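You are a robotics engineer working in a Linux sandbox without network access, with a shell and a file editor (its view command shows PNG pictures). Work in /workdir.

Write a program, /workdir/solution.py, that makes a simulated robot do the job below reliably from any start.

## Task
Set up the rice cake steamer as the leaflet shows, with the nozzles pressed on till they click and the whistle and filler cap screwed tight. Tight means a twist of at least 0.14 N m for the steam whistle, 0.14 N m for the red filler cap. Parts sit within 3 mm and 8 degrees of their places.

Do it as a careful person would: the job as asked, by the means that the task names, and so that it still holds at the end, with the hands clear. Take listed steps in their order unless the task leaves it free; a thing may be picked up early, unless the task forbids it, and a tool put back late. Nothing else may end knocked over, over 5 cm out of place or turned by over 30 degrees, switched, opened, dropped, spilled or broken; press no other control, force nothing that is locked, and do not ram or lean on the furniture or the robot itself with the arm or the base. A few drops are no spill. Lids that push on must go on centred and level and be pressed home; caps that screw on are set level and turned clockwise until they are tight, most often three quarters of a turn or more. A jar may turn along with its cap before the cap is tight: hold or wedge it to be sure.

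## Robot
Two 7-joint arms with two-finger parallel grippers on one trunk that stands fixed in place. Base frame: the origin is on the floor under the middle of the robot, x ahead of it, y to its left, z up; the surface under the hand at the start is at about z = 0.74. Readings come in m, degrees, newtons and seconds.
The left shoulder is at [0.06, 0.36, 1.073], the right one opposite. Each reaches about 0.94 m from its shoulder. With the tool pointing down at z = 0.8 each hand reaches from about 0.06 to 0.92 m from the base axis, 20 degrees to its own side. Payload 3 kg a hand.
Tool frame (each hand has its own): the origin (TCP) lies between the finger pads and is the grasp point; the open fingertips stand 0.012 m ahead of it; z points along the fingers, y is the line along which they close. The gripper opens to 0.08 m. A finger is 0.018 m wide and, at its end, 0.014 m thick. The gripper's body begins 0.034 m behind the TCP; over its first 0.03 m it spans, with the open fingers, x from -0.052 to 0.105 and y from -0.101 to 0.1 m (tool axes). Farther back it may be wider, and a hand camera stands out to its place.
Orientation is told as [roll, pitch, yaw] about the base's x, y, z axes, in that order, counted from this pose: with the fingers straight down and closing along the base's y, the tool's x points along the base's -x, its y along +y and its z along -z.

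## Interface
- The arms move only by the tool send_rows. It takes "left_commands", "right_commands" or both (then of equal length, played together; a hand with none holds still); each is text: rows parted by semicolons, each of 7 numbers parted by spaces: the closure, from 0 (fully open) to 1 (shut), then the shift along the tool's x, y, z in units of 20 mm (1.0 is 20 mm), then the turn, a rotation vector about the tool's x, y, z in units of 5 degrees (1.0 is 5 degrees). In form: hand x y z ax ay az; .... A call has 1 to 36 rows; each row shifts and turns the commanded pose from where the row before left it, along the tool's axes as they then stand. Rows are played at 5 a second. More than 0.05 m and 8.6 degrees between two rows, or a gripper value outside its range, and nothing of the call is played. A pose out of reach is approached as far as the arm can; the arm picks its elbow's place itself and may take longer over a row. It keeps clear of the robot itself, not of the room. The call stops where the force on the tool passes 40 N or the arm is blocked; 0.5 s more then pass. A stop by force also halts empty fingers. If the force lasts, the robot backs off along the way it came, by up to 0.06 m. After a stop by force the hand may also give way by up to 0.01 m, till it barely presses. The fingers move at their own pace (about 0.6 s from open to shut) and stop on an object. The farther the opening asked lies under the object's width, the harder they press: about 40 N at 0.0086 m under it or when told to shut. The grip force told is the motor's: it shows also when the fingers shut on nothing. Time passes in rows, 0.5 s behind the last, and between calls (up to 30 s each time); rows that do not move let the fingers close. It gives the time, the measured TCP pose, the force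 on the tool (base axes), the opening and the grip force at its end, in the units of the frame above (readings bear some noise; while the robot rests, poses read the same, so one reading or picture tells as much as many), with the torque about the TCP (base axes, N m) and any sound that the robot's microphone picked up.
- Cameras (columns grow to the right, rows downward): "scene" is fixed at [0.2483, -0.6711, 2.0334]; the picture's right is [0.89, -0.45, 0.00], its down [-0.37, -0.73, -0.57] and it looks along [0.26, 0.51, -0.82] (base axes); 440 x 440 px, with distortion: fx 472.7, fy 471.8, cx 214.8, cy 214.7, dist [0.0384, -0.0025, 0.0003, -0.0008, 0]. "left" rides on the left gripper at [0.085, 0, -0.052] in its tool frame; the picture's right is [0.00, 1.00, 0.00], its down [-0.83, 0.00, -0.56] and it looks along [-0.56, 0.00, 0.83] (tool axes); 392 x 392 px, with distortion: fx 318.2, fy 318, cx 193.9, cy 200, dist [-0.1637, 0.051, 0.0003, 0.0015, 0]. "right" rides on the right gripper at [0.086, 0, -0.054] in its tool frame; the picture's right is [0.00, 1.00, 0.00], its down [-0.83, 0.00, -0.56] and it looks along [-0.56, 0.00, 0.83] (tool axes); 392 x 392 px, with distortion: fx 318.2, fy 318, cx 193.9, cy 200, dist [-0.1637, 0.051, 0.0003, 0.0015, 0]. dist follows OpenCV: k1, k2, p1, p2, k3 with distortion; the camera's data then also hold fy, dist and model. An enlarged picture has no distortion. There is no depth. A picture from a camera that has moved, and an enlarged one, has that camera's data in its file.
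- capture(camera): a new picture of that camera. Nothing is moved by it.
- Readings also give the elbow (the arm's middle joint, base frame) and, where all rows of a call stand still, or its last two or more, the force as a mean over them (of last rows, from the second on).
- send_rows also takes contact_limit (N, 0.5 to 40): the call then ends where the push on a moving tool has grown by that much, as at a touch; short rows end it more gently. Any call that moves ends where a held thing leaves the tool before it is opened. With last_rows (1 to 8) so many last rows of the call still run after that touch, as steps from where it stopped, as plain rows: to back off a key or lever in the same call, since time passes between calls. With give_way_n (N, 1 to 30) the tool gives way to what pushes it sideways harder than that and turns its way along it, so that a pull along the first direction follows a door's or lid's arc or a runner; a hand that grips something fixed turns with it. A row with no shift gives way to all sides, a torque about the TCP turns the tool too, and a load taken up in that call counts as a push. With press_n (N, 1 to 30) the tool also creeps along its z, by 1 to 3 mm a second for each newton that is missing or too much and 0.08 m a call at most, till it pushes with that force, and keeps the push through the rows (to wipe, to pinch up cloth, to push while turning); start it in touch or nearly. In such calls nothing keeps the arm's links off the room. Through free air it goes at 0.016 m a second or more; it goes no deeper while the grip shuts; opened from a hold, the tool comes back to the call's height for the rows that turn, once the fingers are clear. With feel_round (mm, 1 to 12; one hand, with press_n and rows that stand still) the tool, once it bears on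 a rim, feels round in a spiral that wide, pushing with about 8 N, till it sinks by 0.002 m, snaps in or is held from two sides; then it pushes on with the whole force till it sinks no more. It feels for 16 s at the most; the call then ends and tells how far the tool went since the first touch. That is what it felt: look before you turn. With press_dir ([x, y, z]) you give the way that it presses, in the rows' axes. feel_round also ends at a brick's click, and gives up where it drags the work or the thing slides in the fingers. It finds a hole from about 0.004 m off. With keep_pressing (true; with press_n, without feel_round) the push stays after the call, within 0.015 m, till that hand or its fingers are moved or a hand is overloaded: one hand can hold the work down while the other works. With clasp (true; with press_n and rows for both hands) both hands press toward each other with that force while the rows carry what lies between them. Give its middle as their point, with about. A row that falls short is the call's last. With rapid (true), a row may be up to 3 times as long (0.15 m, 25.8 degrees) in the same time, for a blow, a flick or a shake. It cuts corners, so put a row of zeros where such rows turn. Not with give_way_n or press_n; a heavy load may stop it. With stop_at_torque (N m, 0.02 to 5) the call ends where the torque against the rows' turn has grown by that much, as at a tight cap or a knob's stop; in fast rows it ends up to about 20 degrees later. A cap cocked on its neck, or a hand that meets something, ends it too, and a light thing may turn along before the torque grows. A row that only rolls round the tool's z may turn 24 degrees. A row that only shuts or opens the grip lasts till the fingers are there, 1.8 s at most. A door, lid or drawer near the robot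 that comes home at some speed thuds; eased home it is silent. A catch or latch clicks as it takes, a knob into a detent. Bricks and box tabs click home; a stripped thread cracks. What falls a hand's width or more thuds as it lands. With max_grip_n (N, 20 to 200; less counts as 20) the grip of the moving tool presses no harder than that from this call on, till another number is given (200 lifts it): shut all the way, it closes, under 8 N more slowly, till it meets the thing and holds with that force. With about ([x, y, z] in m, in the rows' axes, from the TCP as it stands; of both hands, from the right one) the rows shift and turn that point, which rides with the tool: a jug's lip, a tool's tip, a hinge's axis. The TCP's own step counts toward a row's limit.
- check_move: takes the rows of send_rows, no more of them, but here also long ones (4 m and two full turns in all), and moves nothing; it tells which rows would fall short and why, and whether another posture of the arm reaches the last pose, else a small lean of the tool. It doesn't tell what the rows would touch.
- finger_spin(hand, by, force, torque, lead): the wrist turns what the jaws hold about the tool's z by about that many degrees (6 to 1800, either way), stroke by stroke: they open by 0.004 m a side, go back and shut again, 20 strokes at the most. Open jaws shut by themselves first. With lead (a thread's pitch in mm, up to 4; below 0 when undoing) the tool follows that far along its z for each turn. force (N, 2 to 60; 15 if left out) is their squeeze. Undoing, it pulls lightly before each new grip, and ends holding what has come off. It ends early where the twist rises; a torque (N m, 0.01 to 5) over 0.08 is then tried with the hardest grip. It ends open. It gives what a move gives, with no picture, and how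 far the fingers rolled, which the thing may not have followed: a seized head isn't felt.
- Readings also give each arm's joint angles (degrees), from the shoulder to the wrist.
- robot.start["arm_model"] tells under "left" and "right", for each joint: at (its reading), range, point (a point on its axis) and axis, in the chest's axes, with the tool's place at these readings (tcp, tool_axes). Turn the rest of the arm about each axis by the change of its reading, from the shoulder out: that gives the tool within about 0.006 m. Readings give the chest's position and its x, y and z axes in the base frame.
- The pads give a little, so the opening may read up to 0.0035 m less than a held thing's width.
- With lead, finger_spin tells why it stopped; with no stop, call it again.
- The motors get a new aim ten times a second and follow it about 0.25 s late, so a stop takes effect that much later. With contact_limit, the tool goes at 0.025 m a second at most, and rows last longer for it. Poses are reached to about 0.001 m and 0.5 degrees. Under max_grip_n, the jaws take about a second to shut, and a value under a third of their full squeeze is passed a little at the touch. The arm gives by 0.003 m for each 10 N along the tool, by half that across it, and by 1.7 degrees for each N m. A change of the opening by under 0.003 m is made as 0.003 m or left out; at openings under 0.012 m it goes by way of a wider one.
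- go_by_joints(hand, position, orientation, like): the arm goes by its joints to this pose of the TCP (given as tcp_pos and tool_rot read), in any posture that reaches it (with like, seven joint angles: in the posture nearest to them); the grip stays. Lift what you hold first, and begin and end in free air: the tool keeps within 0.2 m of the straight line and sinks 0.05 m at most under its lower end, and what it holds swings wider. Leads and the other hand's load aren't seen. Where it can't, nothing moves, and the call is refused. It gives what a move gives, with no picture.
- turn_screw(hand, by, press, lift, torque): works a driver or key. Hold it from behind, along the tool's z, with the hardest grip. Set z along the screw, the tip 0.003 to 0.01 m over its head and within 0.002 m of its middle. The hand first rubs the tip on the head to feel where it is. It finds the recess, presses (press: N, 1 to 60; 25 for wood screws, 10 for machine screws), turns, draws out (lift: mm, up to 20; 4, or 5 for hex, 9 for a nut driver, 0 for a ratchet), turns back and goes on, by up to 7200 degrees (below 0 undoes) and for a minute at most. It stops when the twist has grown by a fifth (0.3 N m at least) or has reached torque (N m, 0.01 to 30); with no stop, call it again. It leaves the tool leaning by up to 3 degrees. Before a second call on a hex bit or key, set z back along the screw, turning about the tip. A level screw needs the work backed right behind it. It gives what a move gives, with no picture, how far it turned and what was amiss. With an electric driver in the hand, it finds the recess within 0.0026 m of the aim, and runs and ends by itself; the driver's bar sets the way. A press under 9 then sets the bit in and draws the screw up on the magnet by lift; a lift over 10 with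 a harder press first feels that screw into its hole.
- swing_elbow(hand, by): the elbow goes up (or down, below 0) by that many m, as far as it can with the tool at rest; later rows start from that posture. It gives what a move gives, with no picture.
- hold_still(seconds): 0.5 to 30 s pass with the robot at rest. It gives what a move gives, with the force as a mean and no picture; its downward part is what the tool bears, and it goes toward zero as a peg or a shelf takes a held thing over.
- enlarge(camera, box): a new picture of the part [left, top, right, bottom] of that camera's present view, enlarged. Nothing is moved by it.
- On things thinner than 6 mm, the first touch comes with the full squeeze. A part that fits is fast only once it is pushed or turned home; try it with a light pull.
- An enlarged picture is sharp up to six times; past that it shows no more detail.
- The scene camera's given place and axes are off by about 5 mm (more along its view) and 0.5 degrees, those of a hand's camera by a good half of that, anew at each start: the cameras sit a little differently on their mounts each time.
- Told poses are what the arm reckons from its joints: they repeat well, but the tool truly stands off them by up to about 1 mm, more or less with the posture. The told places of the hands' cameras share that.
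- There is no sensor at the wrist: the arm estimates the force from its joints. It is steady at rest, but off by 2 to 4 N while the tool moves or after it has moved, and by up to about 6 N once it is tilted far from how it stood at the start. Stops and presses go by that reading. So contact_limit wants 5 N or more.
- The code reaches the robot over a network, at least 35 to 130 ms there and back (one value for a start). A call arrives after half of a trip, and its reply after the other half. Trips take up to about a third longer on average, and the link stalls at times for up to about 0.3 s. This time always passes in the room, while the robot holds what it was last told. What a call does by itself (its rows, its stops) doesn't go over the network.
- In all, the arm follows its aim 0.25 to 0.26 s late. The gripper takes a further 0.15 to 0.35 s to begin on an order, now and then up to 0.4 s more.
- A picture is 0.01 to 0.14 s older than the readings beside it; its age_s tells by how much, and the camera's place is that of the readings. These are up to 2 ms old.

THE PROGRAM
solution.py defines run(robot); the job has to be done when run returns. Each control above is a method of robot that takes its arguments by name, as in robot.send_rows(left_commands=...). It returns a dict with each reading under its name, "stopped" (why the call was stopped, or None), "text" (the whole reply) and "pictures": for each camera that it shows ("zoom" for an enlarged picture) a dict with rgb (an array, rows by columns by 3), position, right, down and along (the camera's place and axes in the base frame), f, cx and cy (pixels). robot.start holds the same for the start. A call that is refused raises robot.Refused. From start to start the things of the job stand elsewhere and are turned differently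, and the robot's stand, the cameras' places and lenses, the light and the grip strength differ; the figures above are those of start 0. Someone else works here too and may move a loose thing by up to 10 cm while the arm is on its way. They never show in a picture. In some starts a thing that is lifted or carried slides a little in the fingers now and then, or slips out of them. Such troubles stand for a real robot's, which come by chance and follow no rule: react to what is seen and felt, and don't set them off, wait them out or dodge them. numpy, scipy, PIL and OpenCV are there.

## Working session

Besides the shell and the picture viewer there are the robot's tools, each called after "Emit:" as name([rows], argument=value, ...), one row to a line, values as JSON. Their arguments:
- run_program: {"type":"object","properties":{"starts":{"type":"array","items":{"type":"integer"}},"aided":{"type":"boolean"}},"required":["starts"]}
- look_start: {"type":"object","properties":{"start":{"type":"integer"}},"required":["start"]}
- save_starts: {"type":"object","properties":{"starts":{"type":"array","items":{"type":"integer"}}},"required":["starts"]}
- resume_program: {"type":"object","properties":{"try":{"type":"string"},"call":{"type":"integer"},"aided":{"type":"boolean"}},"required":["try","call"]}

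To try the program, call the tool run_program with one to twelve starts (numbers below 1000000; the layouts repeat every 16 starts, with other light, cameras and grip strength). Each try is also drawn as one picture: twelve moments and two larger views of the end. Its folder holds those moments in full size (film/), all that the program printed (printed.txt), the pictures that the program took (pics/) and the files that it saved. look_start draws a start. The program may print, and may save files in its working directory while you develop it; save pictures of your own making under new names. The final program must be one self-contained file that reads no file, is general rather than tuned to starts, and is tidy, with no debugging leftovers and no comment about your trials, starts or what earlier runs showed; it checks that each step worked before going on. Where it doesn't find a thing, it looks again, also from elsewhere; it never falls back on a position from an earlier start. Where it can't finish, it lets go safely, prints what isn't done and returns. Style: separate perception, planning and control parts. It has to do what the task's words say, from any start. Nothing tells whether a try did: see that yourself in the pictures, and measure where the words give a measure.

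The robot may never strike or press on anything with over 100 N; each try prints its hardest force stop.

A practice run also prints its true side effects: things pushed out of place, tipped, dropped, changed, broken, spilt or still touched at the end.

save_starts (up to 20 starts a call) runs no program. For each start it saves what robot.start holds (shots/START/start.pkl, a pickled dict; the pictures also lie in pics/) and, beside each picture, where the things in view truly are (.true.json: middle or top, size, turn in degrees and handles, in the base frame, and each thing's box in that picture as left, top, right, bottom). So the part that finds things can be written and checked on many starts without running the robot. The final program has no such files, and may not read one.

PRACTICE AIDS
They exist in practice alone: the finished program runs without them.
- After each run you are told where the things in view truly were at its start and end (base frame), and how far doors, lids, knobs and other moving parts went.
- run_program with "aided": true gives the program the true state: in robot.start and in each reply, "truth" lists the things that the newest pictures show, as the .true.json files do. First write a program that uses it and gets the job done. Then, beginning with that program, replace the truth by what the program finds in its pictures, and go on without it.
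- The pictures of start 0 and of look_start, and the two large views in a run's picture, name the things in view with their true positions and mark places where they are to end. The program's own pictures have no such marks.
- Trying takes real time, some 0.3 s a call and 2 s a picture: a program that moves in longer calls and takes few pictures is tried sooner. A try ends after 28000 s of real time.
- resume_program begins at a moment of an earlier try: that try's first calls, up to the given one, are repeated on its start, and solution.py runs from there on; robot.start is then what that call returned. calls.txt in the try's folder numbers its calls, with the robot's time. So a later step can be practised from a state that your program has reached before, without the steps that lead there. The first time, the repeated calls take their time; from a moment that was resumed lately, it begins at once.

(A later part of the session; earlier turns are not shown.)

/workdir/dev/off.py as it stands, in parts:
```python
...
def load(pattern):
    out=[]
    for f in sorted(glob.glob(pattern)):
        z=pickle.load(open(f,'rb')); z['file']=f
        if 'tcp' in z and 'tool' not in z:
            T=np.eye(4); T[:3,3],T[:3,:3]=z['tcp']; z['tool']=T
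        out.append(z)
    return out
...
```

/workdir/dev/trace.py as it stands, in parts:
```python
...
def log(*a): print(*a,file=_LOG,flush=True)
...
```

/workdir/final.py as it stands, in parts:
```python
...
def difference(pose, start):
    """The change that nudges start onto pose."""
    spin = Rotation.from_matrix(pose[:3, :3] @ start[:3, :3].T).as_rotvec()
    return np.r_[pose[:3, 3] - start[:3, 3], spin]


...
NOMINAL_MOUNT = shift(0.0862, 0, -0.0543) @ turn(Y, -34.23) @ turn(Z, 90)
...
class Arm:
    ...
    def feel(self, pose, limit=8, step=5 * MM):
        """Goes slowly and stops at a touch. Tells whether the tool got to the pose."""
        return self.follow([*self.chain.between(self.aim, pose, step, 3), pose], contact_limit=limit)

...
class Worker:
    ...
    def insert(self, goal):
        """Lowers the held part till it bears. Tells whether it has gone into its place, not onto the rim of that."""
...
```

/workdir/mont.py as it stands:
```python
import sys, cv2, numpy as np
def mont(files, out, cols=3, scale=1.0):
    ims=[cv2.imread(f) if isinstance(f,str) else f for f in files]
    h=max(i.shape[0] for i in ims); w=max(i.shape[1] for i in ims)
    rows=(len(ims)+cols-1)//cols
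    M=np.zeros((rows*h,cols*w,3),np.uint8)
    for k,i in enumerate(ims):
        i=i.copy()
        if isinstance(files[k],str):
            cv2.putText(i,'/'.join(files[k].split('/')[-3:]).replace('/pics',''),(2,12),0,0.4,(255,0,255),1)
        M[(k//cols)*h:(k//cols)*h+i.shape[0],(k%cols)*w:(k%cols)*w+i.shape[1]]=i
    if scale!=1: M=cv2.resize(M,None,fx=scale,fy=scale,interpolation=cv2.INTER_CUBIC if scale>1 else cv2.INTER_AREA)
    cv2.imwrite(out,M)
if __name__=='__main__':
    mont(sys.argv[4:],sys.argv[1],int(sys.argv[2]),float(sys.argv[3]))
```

View /workdir/tmp/a.png

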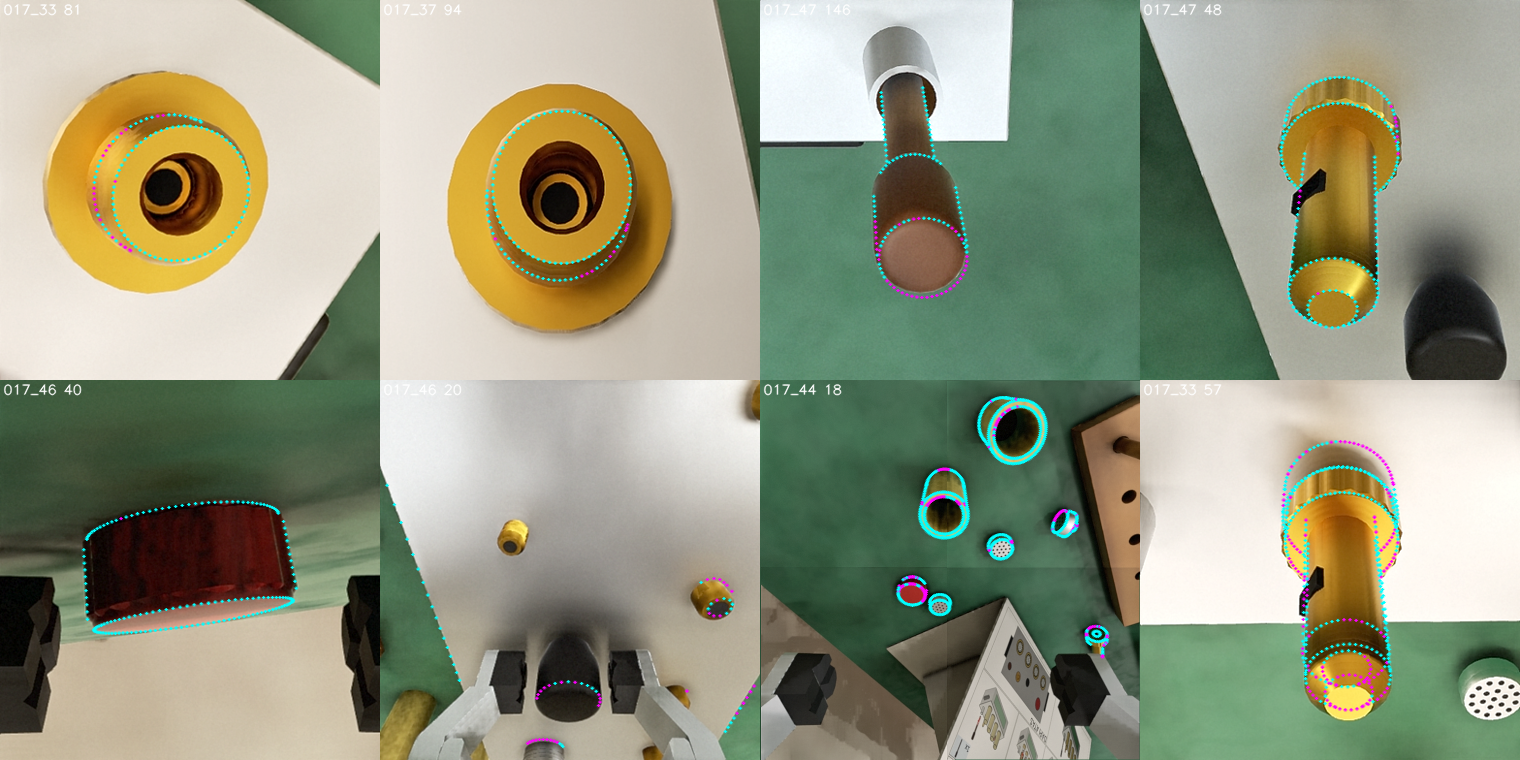

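```bash
cd /workdir && f() { sed 's/STOP:row.*first touch//; s/contact_limit/cl/; s/ send / /' | cut -c1-${W:-150}; }; grep -h -B1 'feel_round' runs/017_*/log.txt | grep -v '^--' | f; echo; awk '/PLAN pusher/,/#740 /' runs/017_start47/log.txt | head -24 | grep -v ' n2 ' | f; echo;  awk '/#326 /,/#345 /' runs/017_start33/log.txt | head -24| f
```

```text
  #100 t82 l n5 cl=6 [713.4 181.0 853.5] [0.2, -8.0, -70.6] F [-0.2, 0.7, -3.4] w23.6/39 STOP:row 3: touch
  #101 t99 l n5 press_n=9 feel_round=4 [713.9 179.6 852.6] [0.2, -7.6, -70.0] F [1.8, 0.4, 3.9] w23.6/39  the left tool went since the first touch: [0
  #112 t108 l n5 cl=6 [713.7 181.0 852.4] [1.0, -7.4, -69.6] F [0.6, 0.6, -2.7] w23.6/39 STOP:row 3: touch
  #113 t125 l n5 press_n=9 feel_round=4 [712.9 179.3 851.8] [1.1, -7.0, -69.8] F [1.5, -0.8, 5.0] w23.6/39  the left tool went since the first touch: 
  #124 t134 l n5 cl=6 [714.3 180.0 851.5] [0.8, -6.8, -68.0] F [1.2, 0.7, -2.6] w23.6/38 STOP:row 3: touch
  #125 t151 l n5 press_n=9 feel_round=4 [713.9 178.6 850.6] [0.6, -6.6, -68.7] F [1.7, -0.4, 2.1] w23.6/39  the left tool went since the first touch: 
  #332 t448 r n5 cl=6 [625.6 180.5 882.3] [1.2, 71.0, 169.1] F [0.5, 1.2, 0.8] w14.1/39 STOP:row 3: touch
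  #333 t458 r n5 press_n=9 feel_round=4 [619.8 174.7 875.7] [0.6, 71.6, 168.4] F [1.8, 1.5, -0.4] w14.1/39 : [-0.0054, -0.0058, -0.0003]
  #607 t868 l n2 [721.5 116.0 847.2] [-0.2, -0.6, -25.3] F [-4.0, 2.7, 10.0] w25.8/38 
  #608 t877 l n10 press_n=30 feel_round=3 [718.2 117.8 844.9] [-1.9, -0.3, -25.2] F [0.9, 0.5, 0.7] w25.8/39 : [-0.0035, 0.0019, -0.0023] heard: snap
  #685 t973 l n5 cl=6 [720.8 116.2 865.7] [-1.1, -0.1, -10.6] F [1.0, 0.1, -0.4] w24.3/39 STOP:row 3: touch
  #686 t976 l n5 press_n=9 feel_round=4 [717.7 116.6 859.4] [-0.3, -0.2, -10.4] F [2.0, 1.0, -0.2] w24.3/39 : [-0.0032, 0.0005, -0.0064]
  #712 t1003 l n5 cl=6 [700.2 173.1 864.9] [0.0, -0.5, -10.9] F [1.8, 0.6, -0.5] w24.3/39 STOP:row 3: touch
  #713 t1006 l n5 press_n=9 feel_round=4 [698.2 173.8 858.9] [-0.5, -0.1, -10.5] F [1.5, -0.9, 1.5] w24.3/39 : [-0.0019, 0.0009, -0.0058]
  #854 t1160 l n8 cl=6 [720.3 116.6 908.2] [-0.1, -0.1, -55.4] F [1.0, 0.3, -1.2] w37.2/39 STOP:row 5: touch
  #855 t1179 l n5 press_n=9 feel_round=4 [716.6 120.3 896.0] [-0.5, -0.3, -55.8] F [-6.6, -1.8, 9.6] w36.9/36  the left tool went since the first touc
  #187 t262 r n5 cl=6 [442.0 -18.0 881.2] [0.6, -71.3, 102.0] F [-0.5, -0.5, -3.1] w13.9/34 STOP:row 3: touch
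  #188 t269 r n5 press_n=9 feel_round=4 [443.5 -20.0 875.4] [0.4, -71.8, 102.0] F [-0.4, -0.4, -0.9] w13.9/34 : [0.0013, -0.0019, -0.0001]
  #383 t542 r n5 cl=6 [673.7 34.2 885.9] [0.2, -51.8, 93.2] F [2.0, -0.9, 3.1] w14.0/44 STOP:row 3: touch
  #384 t547 r n5 press_n=9 feel_round=4 [675.0 35.2 879.6] [0.1, -52.1, 93.2] F [2.3, -1.0, 3.8] w14.0/44 : [0.0011, 0.0011, -0.0064]
  #316 t457 l n5 cl=6 [570.3 162.1 882.6] [0.8, 70.6, -121.2] F [1.8, 1.1, -0.2] w13.9/41 STOP:row 3: touch
  #317 t461 l n5 press_n=9 feel_round=4 [569.3 162.0 876.5] [1.4, 70.7, -120.6] F [2.3, 1.4, 1.7] w13.9/40 : [-0.0011, 0.0002, -0.0061]
  #736 t1100 r n9 cl=6 [503.3 54.7 961.9] [0.3, 3.8, 44.4] F [0.0, -1.0, 1.1] w17.4/38 STOP:row 3: touch
  #737 t1106 r n5 press_n=9 feel_round=4 [505.7 56.0 932.6] [0.3, 3.5, 44.8] F [-0.4, 0.1, -0.4] w17.4/36 : [0.0021, 0.0009, -0.0294]

PLAN pusher [666.8 -328.8 800.7] t0 mount right lean0 op27 c1.4/2.9
  #721 t1083 r n4 [666.5 -328.7 909.1] [-0.1, 0.2, 47.0] F [0.9, -0.4, 1.3] w47.9/0 
    locate pusher [136] s0.86 n139 [-0.5 -0.5 1.5](0.0 0.0 0.2)
  #725 t1087 r n9 cl=8 [666.7 -329.7 849.7] [0.1, -0.2, 47.0] F [-0.4, -1.4, 2.3] w26.9/0 
    locate pusher [137] s0.78 n158 [-0.5 -0.7 -0.1](0.1 0.0 6.8)
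    locate pusher [136, 137] s0.81 n297 [0.2 0.0 -0.2](0.1 -0.0 0.1)
  #729 t1091 r n5 [666.3 -329.6 878.9] [0.1, -0.2, 47.0] F [-1.1, 0.3, -1.6] w17.4/37 
    locate_held pusher [138] s0.79 n141 [-0.5 0.0 -2.3](0.3 -3.5 -0.1)
  #731 t1096 r n18 [506.4 57.0 995.6] [0.3, 3.8, 44.4] F [1.0, -2.3, -0.3] w17.4/37 
    locate_held pusher [139] s0.79 n135 [0.1 -0.1 -0.1](-0.1 0.2 -0.0)
    locate lid [139] s0.90 n231 [-0.9 0.5 0.6](-0.2 0.1 0.3)
  #734 t1098 r n4 cl=8 [503.4 55.1 973.9] [0.3, 3.7, 44.4] F [-1.4, -0.7, 0.3] w17.4/37 
  #735 t1099 r n3 cl=8 [503.1 54.6 966.1] [0.3, 3.7, 44.4] F [-1.1, 0.5, 1.0] w17.4/37 
  #736 t1100 r n9 cl=6 [503.3 54.7 961.9] [0.3, 3.8, 44.4] F [0.0, -1.0, 1.1] w17.4/38 STOP:row 3: touch
  #737 t1106 r n5 press_n=9 feel_round=4 [505.7 56.0 932.6] [0.3, 3.5, 44.8] F [-0.4, 0.1, -0.4] w17.4/36 : [0.0021, 0.0009, -0.0294]
INSERT pusher True [3.2 1.9 -0.4](0.3 -0.2 0.1) lean3
  #740 t1110 r n4 [505.8 56.3 992.0] [0.3, 3.4, 44.8] F [-1.4, -1.1, 0.7] w27.4/0 
```

```bash
cd /workdir && cat > seg.sh <<'EOF'
# seg.sh RUN_START from to [width]: the log between two call numbers
d=runs/${1%_*}_start${1#*_}; awk -v a=$2 -v b=$3 '/^  #/{n=substr($1,2)+0} n>=a&&n<=b' $d/log.txt | sed 's/STOP:row.*first touch//; s/contact_limit/cl/; s/ send / /; s/^ *//' | grep -v "${X:-zzz}" | cut -c1-${4:-140}
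EOF
X=' n[0-9] ' bash seg.sh 017_33 315 340; echo; X=' n[0-9] ' bash seg.sh 017_33 596 608; echo; X=' n[0-9] ' bash seg.sh 017_33 676 686;  python3 - <<'EOF'
import sys; sys.path.insert(0,'dev')
from off import *
for d in sorted(glob.glob('runs/01[67]*')):
    st=pickle.load(open(sorted(glob.glob(d+'/v/state_???.pkl'))[0],'rb'))
    print(d,*[np.round(difference(a['mount'],NOMINAL_MOUNT)*np.r_[[1e3]*3,[57.3]*3],1) for a in st['arms'].values()])
EOF
```

```text
locate whistle [52] s0.94 n226 [1.0 0.7 -0.3](-0.2 -0.2 2.0)
#321 t432 r n10 cl=8 [585.4 -117.1 757.1] [0.0, -26.0, 112.3] F [6.0, 0.0, -1.1] w35.7/0 
locate whistle [53] s0.92 n156 [-0.0 0.1 -0.2](0.1 0.1 0.3)
locate whistle [52, 53] s0.92 n384 [-0.1 0.4 -0.2](0.1 0.1 0.4)
locate_held whistle [54] s0.88 n108 [-0.1 -0.1 0.1](0.1 -0.2 0.2)
#327 t442 r n20 [578.2 190.4 915.3] [0.4, 70.8, 168.5] F [1.6, 2.0, -1.9] w13.7/39 
locate_held whistle [55] s0.97 n107 [-0.2 -0.0 -0.0](-0.0 -0.5 -0.0)
locate lid [55] s0.72 n93 [-0.3 -0.4 1.4](-0.2 0.3 -0.4)
INSERT whistle True [-5.0 -5.7 2.4](0.1 -0.7 -0.1) lean72
seated check_seat True whistle [56] s0.95 n174 [-0.7 0.3 0.9](0.1 -0.4 0.0)
#338 t468 r n33 [358.3 -400.7 1169.0] [0.2, 10.1, -0.2] F [2.1, 1.1, -2.3] w23.9/0 
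#340 t481 l n24 [634.2 179.5 936.8] [-0.2, -0.2, -161.6] F [0.6, 0.3, 0.2] w42.2/0 

locate_held nozzle [106] s1.00 n227 [-0.1 0.1 0.1](-0.0 0.5 -0.0)
#600 t860 l n25 [721.1 117.7 887.9] [-0.1, -0.4, -25.7] F [1.7, 0.3, -0.9] w25.8/39 
locate_held nozzle [107] s0.99 n218 [-0.0 -0.0 0.1](0.0 0.1 -0.0)
locate lid [107] s0.95 n43 [-0.2 -1.4 -0.1](-0.1 0.2 0.1)
INSERT nozzle True [0.1 0.3 7.2](0.1 -0.0 0.3) lean0
#606 t868 l n10 press_n=30 [721.5 115.9 847.2] [0.0, -1.0, -25.2] F [-13.1, 5.8, 28.6] w25.8/39 
#608 t877 l n10 press_n=30 feel_round=3 [718.2 117.8 844.9] [-1.9, -0.3, -25.2] F [0.9, 0.5, 0.7] w25.8/39 : [-0.0035, 0.0019, -0.0023] hear

locate_held strainer [121] s0.99 n98 [-0.5 0.0 0.1](-0.1 0.5 -0.0)
#680 t968 l n12 [720.9 116.9 898.8] [0.3, -0.4, -10.6] F [1.3, -0.3, -0.3] w24.3/39 
locate_held strainer [122] s0.97 n100 [-0.1 0.0 0.1](-0.0 0.1 0.0)
locate nozzle [122] s1.00 n221 [-0.1 -0.9 1.2](-0.6 0.6 0.0)
runs/016_start16 [-2.1  1.6  3.3 -0.1  0.1  0.1] [ 1.2  1.3 -0.5  0.1  0.1  0. ]
runs/016_start18 [-0.3  1.1  3.1  0.2 -0.2  0.1] [ 2.4 -1.  -0.1 -0.5 -0.   0.3]
runs/017_start33 [-0.1 -2.   3.3  0.  -0.1 -0.2] [-0.8  0.4  1.6 -0.   0.   0.1]
runs/017_start37 [-3.7 -1.9  2.8 -0.2  0.2  0.1] [-3.2  3.8  2.8  0.1 -0.   0.2]
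runs/017_start38 [-1.5  2.1  0.7  0.1 -0.1 -0.4] [ 0.7 -1.1 -1.4 -0.2 -0.1  0.2]
runs/017_start39 [-3.5 -2.   2.2  0.1 -0.  -0.3] [-3.9 -1.4  6.5 -0.3  0.1 -0.1]
runs/017_start43 [-3.3  1.3  7.6 -0.  -0.2  0. ] [-0.4  0.4  3.   0.1 -0.2 -0.4]
runs/017_start44 [-3.5 -2.   3.7 -0.2  0.1 -0.2] [-3.4  2.1  2.3  0.1  0.2 -0.1]
runs/017_start46 [ 5.   1.3 -5.8  0.2  0.1  0.3] [ 5.5  1.2 -1.6 -0.1  0.2  0. ]
runs/017_start47 [-1.3 -1.1  3.6  0.1  0.1  0. ] [-1.7  4.9  3.2  0.2  0.2  0.1]
```

```bash
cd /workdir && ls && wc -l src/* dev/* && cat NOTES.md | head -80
```

```text
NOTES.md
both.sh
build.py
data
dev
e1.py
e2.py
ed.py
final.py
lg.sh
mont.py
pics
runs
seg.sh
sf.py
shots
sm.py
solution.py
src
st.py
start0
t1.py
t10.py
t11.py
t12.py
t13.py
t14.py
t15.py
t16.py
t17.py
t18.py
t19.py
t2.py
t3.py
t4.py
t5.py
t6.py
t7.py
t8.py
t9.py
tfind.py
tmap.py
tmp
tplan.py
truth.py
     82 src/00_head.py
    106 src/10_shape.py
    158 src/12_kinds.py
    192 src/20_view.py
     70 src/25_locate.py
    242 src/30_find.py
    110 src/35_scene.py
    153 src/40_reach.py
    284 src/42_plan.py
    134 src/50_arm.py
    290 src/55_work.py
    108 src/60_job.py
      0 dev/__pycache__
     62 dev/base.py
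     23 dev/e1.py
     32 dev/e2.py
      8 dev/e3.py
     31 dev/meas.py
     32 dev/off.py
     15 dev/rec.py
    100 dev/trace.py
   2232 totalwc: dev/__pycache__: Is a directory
```

```bash
cd /workdir && cat src/55_work.py
```

```text
class Worker:
    """What the two arms can do with things. One works while the other waits, and the scene is kept up to date."""
    TIGHT = 0.17        # N m; a fifth more than is asked, as the torque reading is noisy
    PRESS = 30          # N; more than any nozzle takes to click

    def __init__(self, robot):
        self.arms = {side: Arm(robot, side) for side in PARKED}
        self.scene = Scene()
        self.planner = Planner({side: arm.chain for side, arm in self.arms.items()}, self.scene)
        self.arm = self.arms['left']        # the one that works
        self.held, self.grasp = None, None

    # Getting about

    def move(self, pose):
        """Takes the working hand, with what it holds, over all things to the pose."""
        arm, points = self.arm, hand_points(round(self.arm.width, 3))
        if self.scene.table is None:
            return arm.go(pose)
        if self.held:
            points = np.vstack([points, transform(self.grasp.hold, self.held.kind.shape.surface(6 * MM))])
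        arm.travel(route(arm.chain, self.planner.relief(self.held), arm.aim, pose, points, 0.03 if self.held else 0.045))

    def park(self):
        self.move(PARKED[self.arm.side])
        self.arm.straighten()

    def use(self, side):
        if side != self.arm.side and length(self.arm.aim[:3, 3] - PARKED[self.arm.side][:3, 3]) > 0.01:
            self.park()
        self.arm = self.arms[side]

    # Looking

    def survey(self):
        """Finds all things anew. If some do not show, it looks again from other places."""
        views = []
        for side in sorted(self.arms, key=lambda side: side != self.arm.side):
            self.use(side)
            self.park()
        for lookouts in LOOKOUTS, OTHER_LOOKOUTS:
            for side, arm in self.arms.items():
                arm.opening = FULL_OPENING
                for lookout in lookouts[side]:
                    arm.go(lookout, 0.045)
                    if arm.mount is NOMINAL_MOUNT:
                        arm.calibrate()
                    views.append(arm.look_around())
                arm.go(PARKED[side], 0.045)
                arm.straighten()
            self.scene.survey(views)
            if self.scene.mounted and not self.review():
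                self.scene.survey(views)
            if not self.scene.missing():
                return

    def look_from(self, side, pose):
        self.use(side)
        self.move(pose)
        self.arm.straighten()
        return self.arm.look_around()

    def review(self):
        """Looks from above at the seats on which parts may sit loosely. Tells whether they are as it was noted."""
        scene, noted = self.scene, set(self.scene.mounted)
        side, pose = self.planner.over_steamer()
        self.arms[side].opening = FULL_OPENING
        scene.move(scene.the(LID), self.sight(scene.the(LID), [self.look_from(side, pose)]))
        for step in STEPS[1:]:
            kind, seat = step
            if not scene.ready(*step) or scene.covered(*step) or scene.done(step) and kind.fixing != 'set':
                continue
            expected = Thing(kind, shift(z=kind.travel * MM) @ scene.place(*step))
            view, others = self.arm.look_at(expected.body), bodies(scene.steamer(), scene.mounted.get(step))
            if Trace(*expected.body, view, others).share > 0.5:
                thing = scene.mounted.pop(step, expected)
                if is_seated(expected, view, others):
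                    scene.mount(thing, seat, kind.fixing == 'set')
        self.park()
        return noted == set(scene.mounted)

    def inspect(self, transfer, wary):
        """Brings the places of a thing and its neighbours up to date. If wary, any change counts as a trouble."""
        gone = self.scene.refresh(self.look_from(transfer.grasp.side, self.planner.vantage(transfer.grasp)))
        if gone and wary:
            raise Trouble(f'the {gone[0].kind.name} is not where it was')

    def sight(self, thing, views, search=4 * MM):
        """Brings a thing's place up to date from close views."""
        fit = locate(thing, views, bodies(self.scene.things, thing), search)
        if fit.support < 0.6 or fit.count < 20:
            raise Trouble(f'the {thing.kind.name} is not where it was')
        return fit.pose

    def sight_boiler(self, transfer):
        """Measures the boiler's place with the hand posed as it will be with the lid, which then hides it."""
        boiler, side = self.scene.the(BOILER), transfer.grasp.side
        tool = transfer.goals[0] @ inverse(transfer.grasp.hold)
        views = [self.look_from(side, shift(*along * boiler.pose[:2, 0], 0.07) @ tool) for along in (0.09, 0, -0.09)]
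        boiler.pose = self.sight(boiler, views, 8 * MM)

    def look_at_held(self, *also):
        """Measures how the thing lies in the hand. Gives the view, which takes in the other bodies, too."""
        arm, thing = self.arm, self.held
        if abs(arm.width - self.grasp.width + MM) > 4 * MM:
            raise Trouble(f'the {thing.kind.name} has slipped in the fingers')
        thing.pose = arm.pose @ self.grasp.hold
        view = arm.look_around() if thing.kind is LID else arm.look_at(thing.body, *also)
        fit = locate_held(thing, view, arm.pose, bodies(self.scene.things, thing))
        if fit.support < 0.45:
            raise Trouble(f'the {thing.kind.name} lies askew in the fingers')
        thing.pose, self.grasp = fit.pose, replace(self.grasp, hold=inverse(arm.pose) @ fit.pose)
        return view

    # Taking and setting down

    def reach_round(self, thing, grasp):
        """Brings the open fingers round the thing, keeping an eye on it."""
        self.use(grasp.side)
        arm, point = self.arm, transform(inverse(thing.pose), grasp.tool[:3, 3])

        def tool():
            return shift(*transform(thing.pose, point)[:2] - grasp.tool[:2, 3]) @ grasp.tool

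        self.move(shift(z=0.06) @ grasp.tool)
        arm.set_jaws(grasp.opening)
        above = arm.look_at(thing.body)
        thing.pose = self.sight(thing, [above])
        if is_reversed(thing, above):
            thing.pose = thing.flipped
            raise Replan(f'the {thing.kind.name} is the other way round')
        arm.go(shift(z=0.04) @ tool())
        if not arm.feel(tool()) and arm.pose[2, 3] > grasp.tool[2, 3] + 3 * MM:
            raise Trouble(f'the hand met something over the {thing.kind.name}')
        close = arm.look_at(thing.body)
        self.sight(thing, [close])
        thing.pose = self.sight(thing, [above, close])
        arm.feel(tool())

    def take(self, thing, grasp):
        self.reach_round(thing, grasp)
        self.arm.shut()
        if abs(self.arm.width - grasp.width + MM) > 4 * MM:
            raise Trouble(f'the fingers did not shut on the {thing.kind.name} as they should')

    def pick_up(self, transfer):
        self.take(transfer.thing, transfer.grasp)
        self.held, self.grasp = transfer.thing, transfer.grasp
        self.arm.go(shift(z=0.03) @ self.arm.aim, 0.01)
        self.look_at_held()

    def let_go(self):
        """Opens the fingers and draws them off upward."""
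        arm = self.arm
        if arm.opening < arm.width - 2 * MM:
            arm.set_jaws(arm.width + PLAY + MM)
        self.held = None
        arm.go(shift(z=0.06) @ arm.aim, 0.02)

    def set_down(self):
        """Sets the held thing on a free place of the table."""
        arm, thing = self.arm, self.held
        transfer = self.planner.laying_down(thing, self.grasp)
        if not transfer.thing:
            raise Trouble(f'there is no place to set the {thing.kind.name} down')
        goal = transfer.goals[0]
        self.move(shift(z=0.025) @ goal @ inverse(self.grasp.hold))
        with contextlib.suppress(Trouble):
            self.look_at_held()
        arm.feel(shift(z=0.015) @ goal @ inverse(self.grasp.hold))
        arm.feel(shift(z=-0.01) @ goal @ inverse(self.grasp.hold), limit=6)
        thing.pose = come_to_rest(thing.kind, goal)
        self.let_go()

    def slide(self, transfer):
        lid = transfer.thing
        way = (transfer.goals[0] - lid.pose)[:3, 3]
        self.take(Thing(LID, lid.pose), transfer.grasp)
        self.arm.go(shift(*way) @ self.arm.aim, 3 * MM)
        self.scene.move(lid, transfer.goals[0])
        self.let_go()

    # Mounting

    def aim_at(self, seat):
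        """Holds the part over its seat. Gives the part's pose on the seat, as it is seen from there."""
        thing, kind, scene = self.held, self.held.kind, self.scene
        bearer = scene.bearer(kind, seat)
        for _ in range(3):
            hold, transfer = self.grasp.hold, self.planner.mounting(thing, self.grasp, seat)
            if transfer.cost == np.inf:
                break
            goal = transfer.goals[0]
            tool = goal @ inverse(hold)
            self.move(shift(*-0.05 * tool[:2, 2], (kind.sinks + 35) * MM) @ tool)
            view = self.look_at_held((kind.shape, goal))
            if length(difference(self.grasp.hold, hold)[3:]) < np.radians(3):
                hidden = kind is LID or len(Trace(*bearer.body, view, bodies(scene.things, bearer)).points) < 30
                return goal if hidden else self.sight(bearer, [view], 6 * MM) @ inverse(bearer.pose) @ goal
        raise Trouble(f'the {kind.name} cannot be set in as it is held')

    def insert(self, goal):
        """Lowers the held part till it bears. Tells whether it has gone into its place, not onto the rim of that."""
        arm, kind = self.arm, self.held.kind
        home = goal @ inverse(self.grasp.hold)

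        def entered():
            return -5 * MM < arm.pose[2, 3] - home[2, 3] < kind.enters * MM

        arm.go(shift(z=(kind.sinks + 25) * MM) @ home, 0.01)
        for height, limit in (kind.sinks + 12, 8), (kind.sinks + 4, 8), (-6, 6):
            if not arm.feel(shift(z=height * MM) @ home, limit):
                break
        if not entered() and 0 < arm.pose[2, 3] - home[2, 3] < (kind.sinks + 4) * MM:
            arm.press(9, feel_round=4)
        return entered()

    def press_home(self, home):
        """Presses the held nozzle on. Tells whether it clicked, or else stays down with the tool at that height."""
        for options in {}, {'feel_round': 3}:
            if not self.clicked():
                self.arm.press(self.PRESS, 2, **options)
        return self.clicked() or self.arm.pose[2, 3] < home + 1.5 * MM

    def clicked(self):
        return any('snap' in sound or 'click' in sound for sound in self.arm.heard)

    def mount(self, seat):
        """Sets the held part on its seat, and looks whether it has stayed there."""
        arm, thing, kind = self.arm, self.held, self.held.kind
        for _ in range(3):
            goal = self.aim_at(seat)
            arm.heard.clear()
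            if self.insert(goal):
                break
            arm.go(shift(z=0.03) @ arm.aim, 0.01)
        else:
            raise Trouble(f'the {kind.name} does not go into its place')
        home = goal @ inverse(self.grasp.hold)
        fast = kind.fixing == 'set' or kind.fixing == 'press' and self.press_home(home[2, 3])
        thing.pose = shift(*(arm.pose - home)[:2, 3], 0 if fast else kind.travel * MM) @ goal
        self.let_go()
        if kind is LID:
            self.check_lid(thing, seat)
        elif not self.clicked():
            self.check_seat(thing)
        self.scene.mount(thing, seat, fast)

    def check_lid(self, lid, seat):
        seen, place = self.sight(lid, [self.arm.look_around()]), self.scene.place(LID, seat)
        if length((seen - place)[:3, 3]) > 4 * MM:
            raise Trouble('the lid does not sit where it should')
        lid.pose = shift(*seen[:2, 3], place[2, 3]) @ turn(Z, heading(seen[:3, 0]))

    def check_seat(self, thing):
        if not is_seated(thing, self.arm.look_at(thing.body), bodies(self.scene.things, thing)):
            raise Trouble(f'the {thing.kind.name} does not sit where it should')

    def fasten(self, thing, seat):
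        """Presses or screws on a part that sits loosely on its seat."""
        kind, place, travel = thing.kind, self.scene.place(thing.kind, seat), thing.kind.travel * MM
        thing.pose = shift(z=travel) @ place
        grasp = self.planner.grasp_in_place(kind, thing.pose, self.planner.relief(thing))
        if not grasp:
            raise Trouble(f'no hand can get at the {kind.name} on its seat')
        self.reach_round(thing, grasp)
        self.arm.heard.clear()
        if kind.fixing == 'press':
            self.arm.shut()
        fast = self.press_home(grasp.tool[2, 3] - travel) if kind.fixing == 'press' else self.screw_tight(kind)
        self.let_go()
        if not fast:
            raise Trouble(f'the {kind.name} has not gone fast')
        thing.pose = shift(*thing.pose[:2, 3], place[2, 3])
        self.check_seat(thing)
        self.scene.mount(thing, seat, fast)

    def screw_tight(self, kind):
        """Runs the part between the open fingers down its thread. Tells whether it then bears the twist asked."""
        arm, start = self.arm, self.arm.aim
        for _ in range(4):
            arm.spin(1260, force=15, torque=0.2, lead=kind.pitch)
            arm.feel(shift(*start[:3, 3] - arm.aim[:3, 3] - 3 * MM * Z) @ arm.aim)
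            idle = np.mean(arm.twist(3))
            arm.shut(min(0.85 / (kind.grips[0][1] * MM), 200))
            torque = np.mean(arm.twist(12, enough=idle + 0.28)[-5:]) - idle
            arm.set_jaws(arm.width + PLAY + MM)
            if torque > self.TIGHT:
                return True
        return False
```

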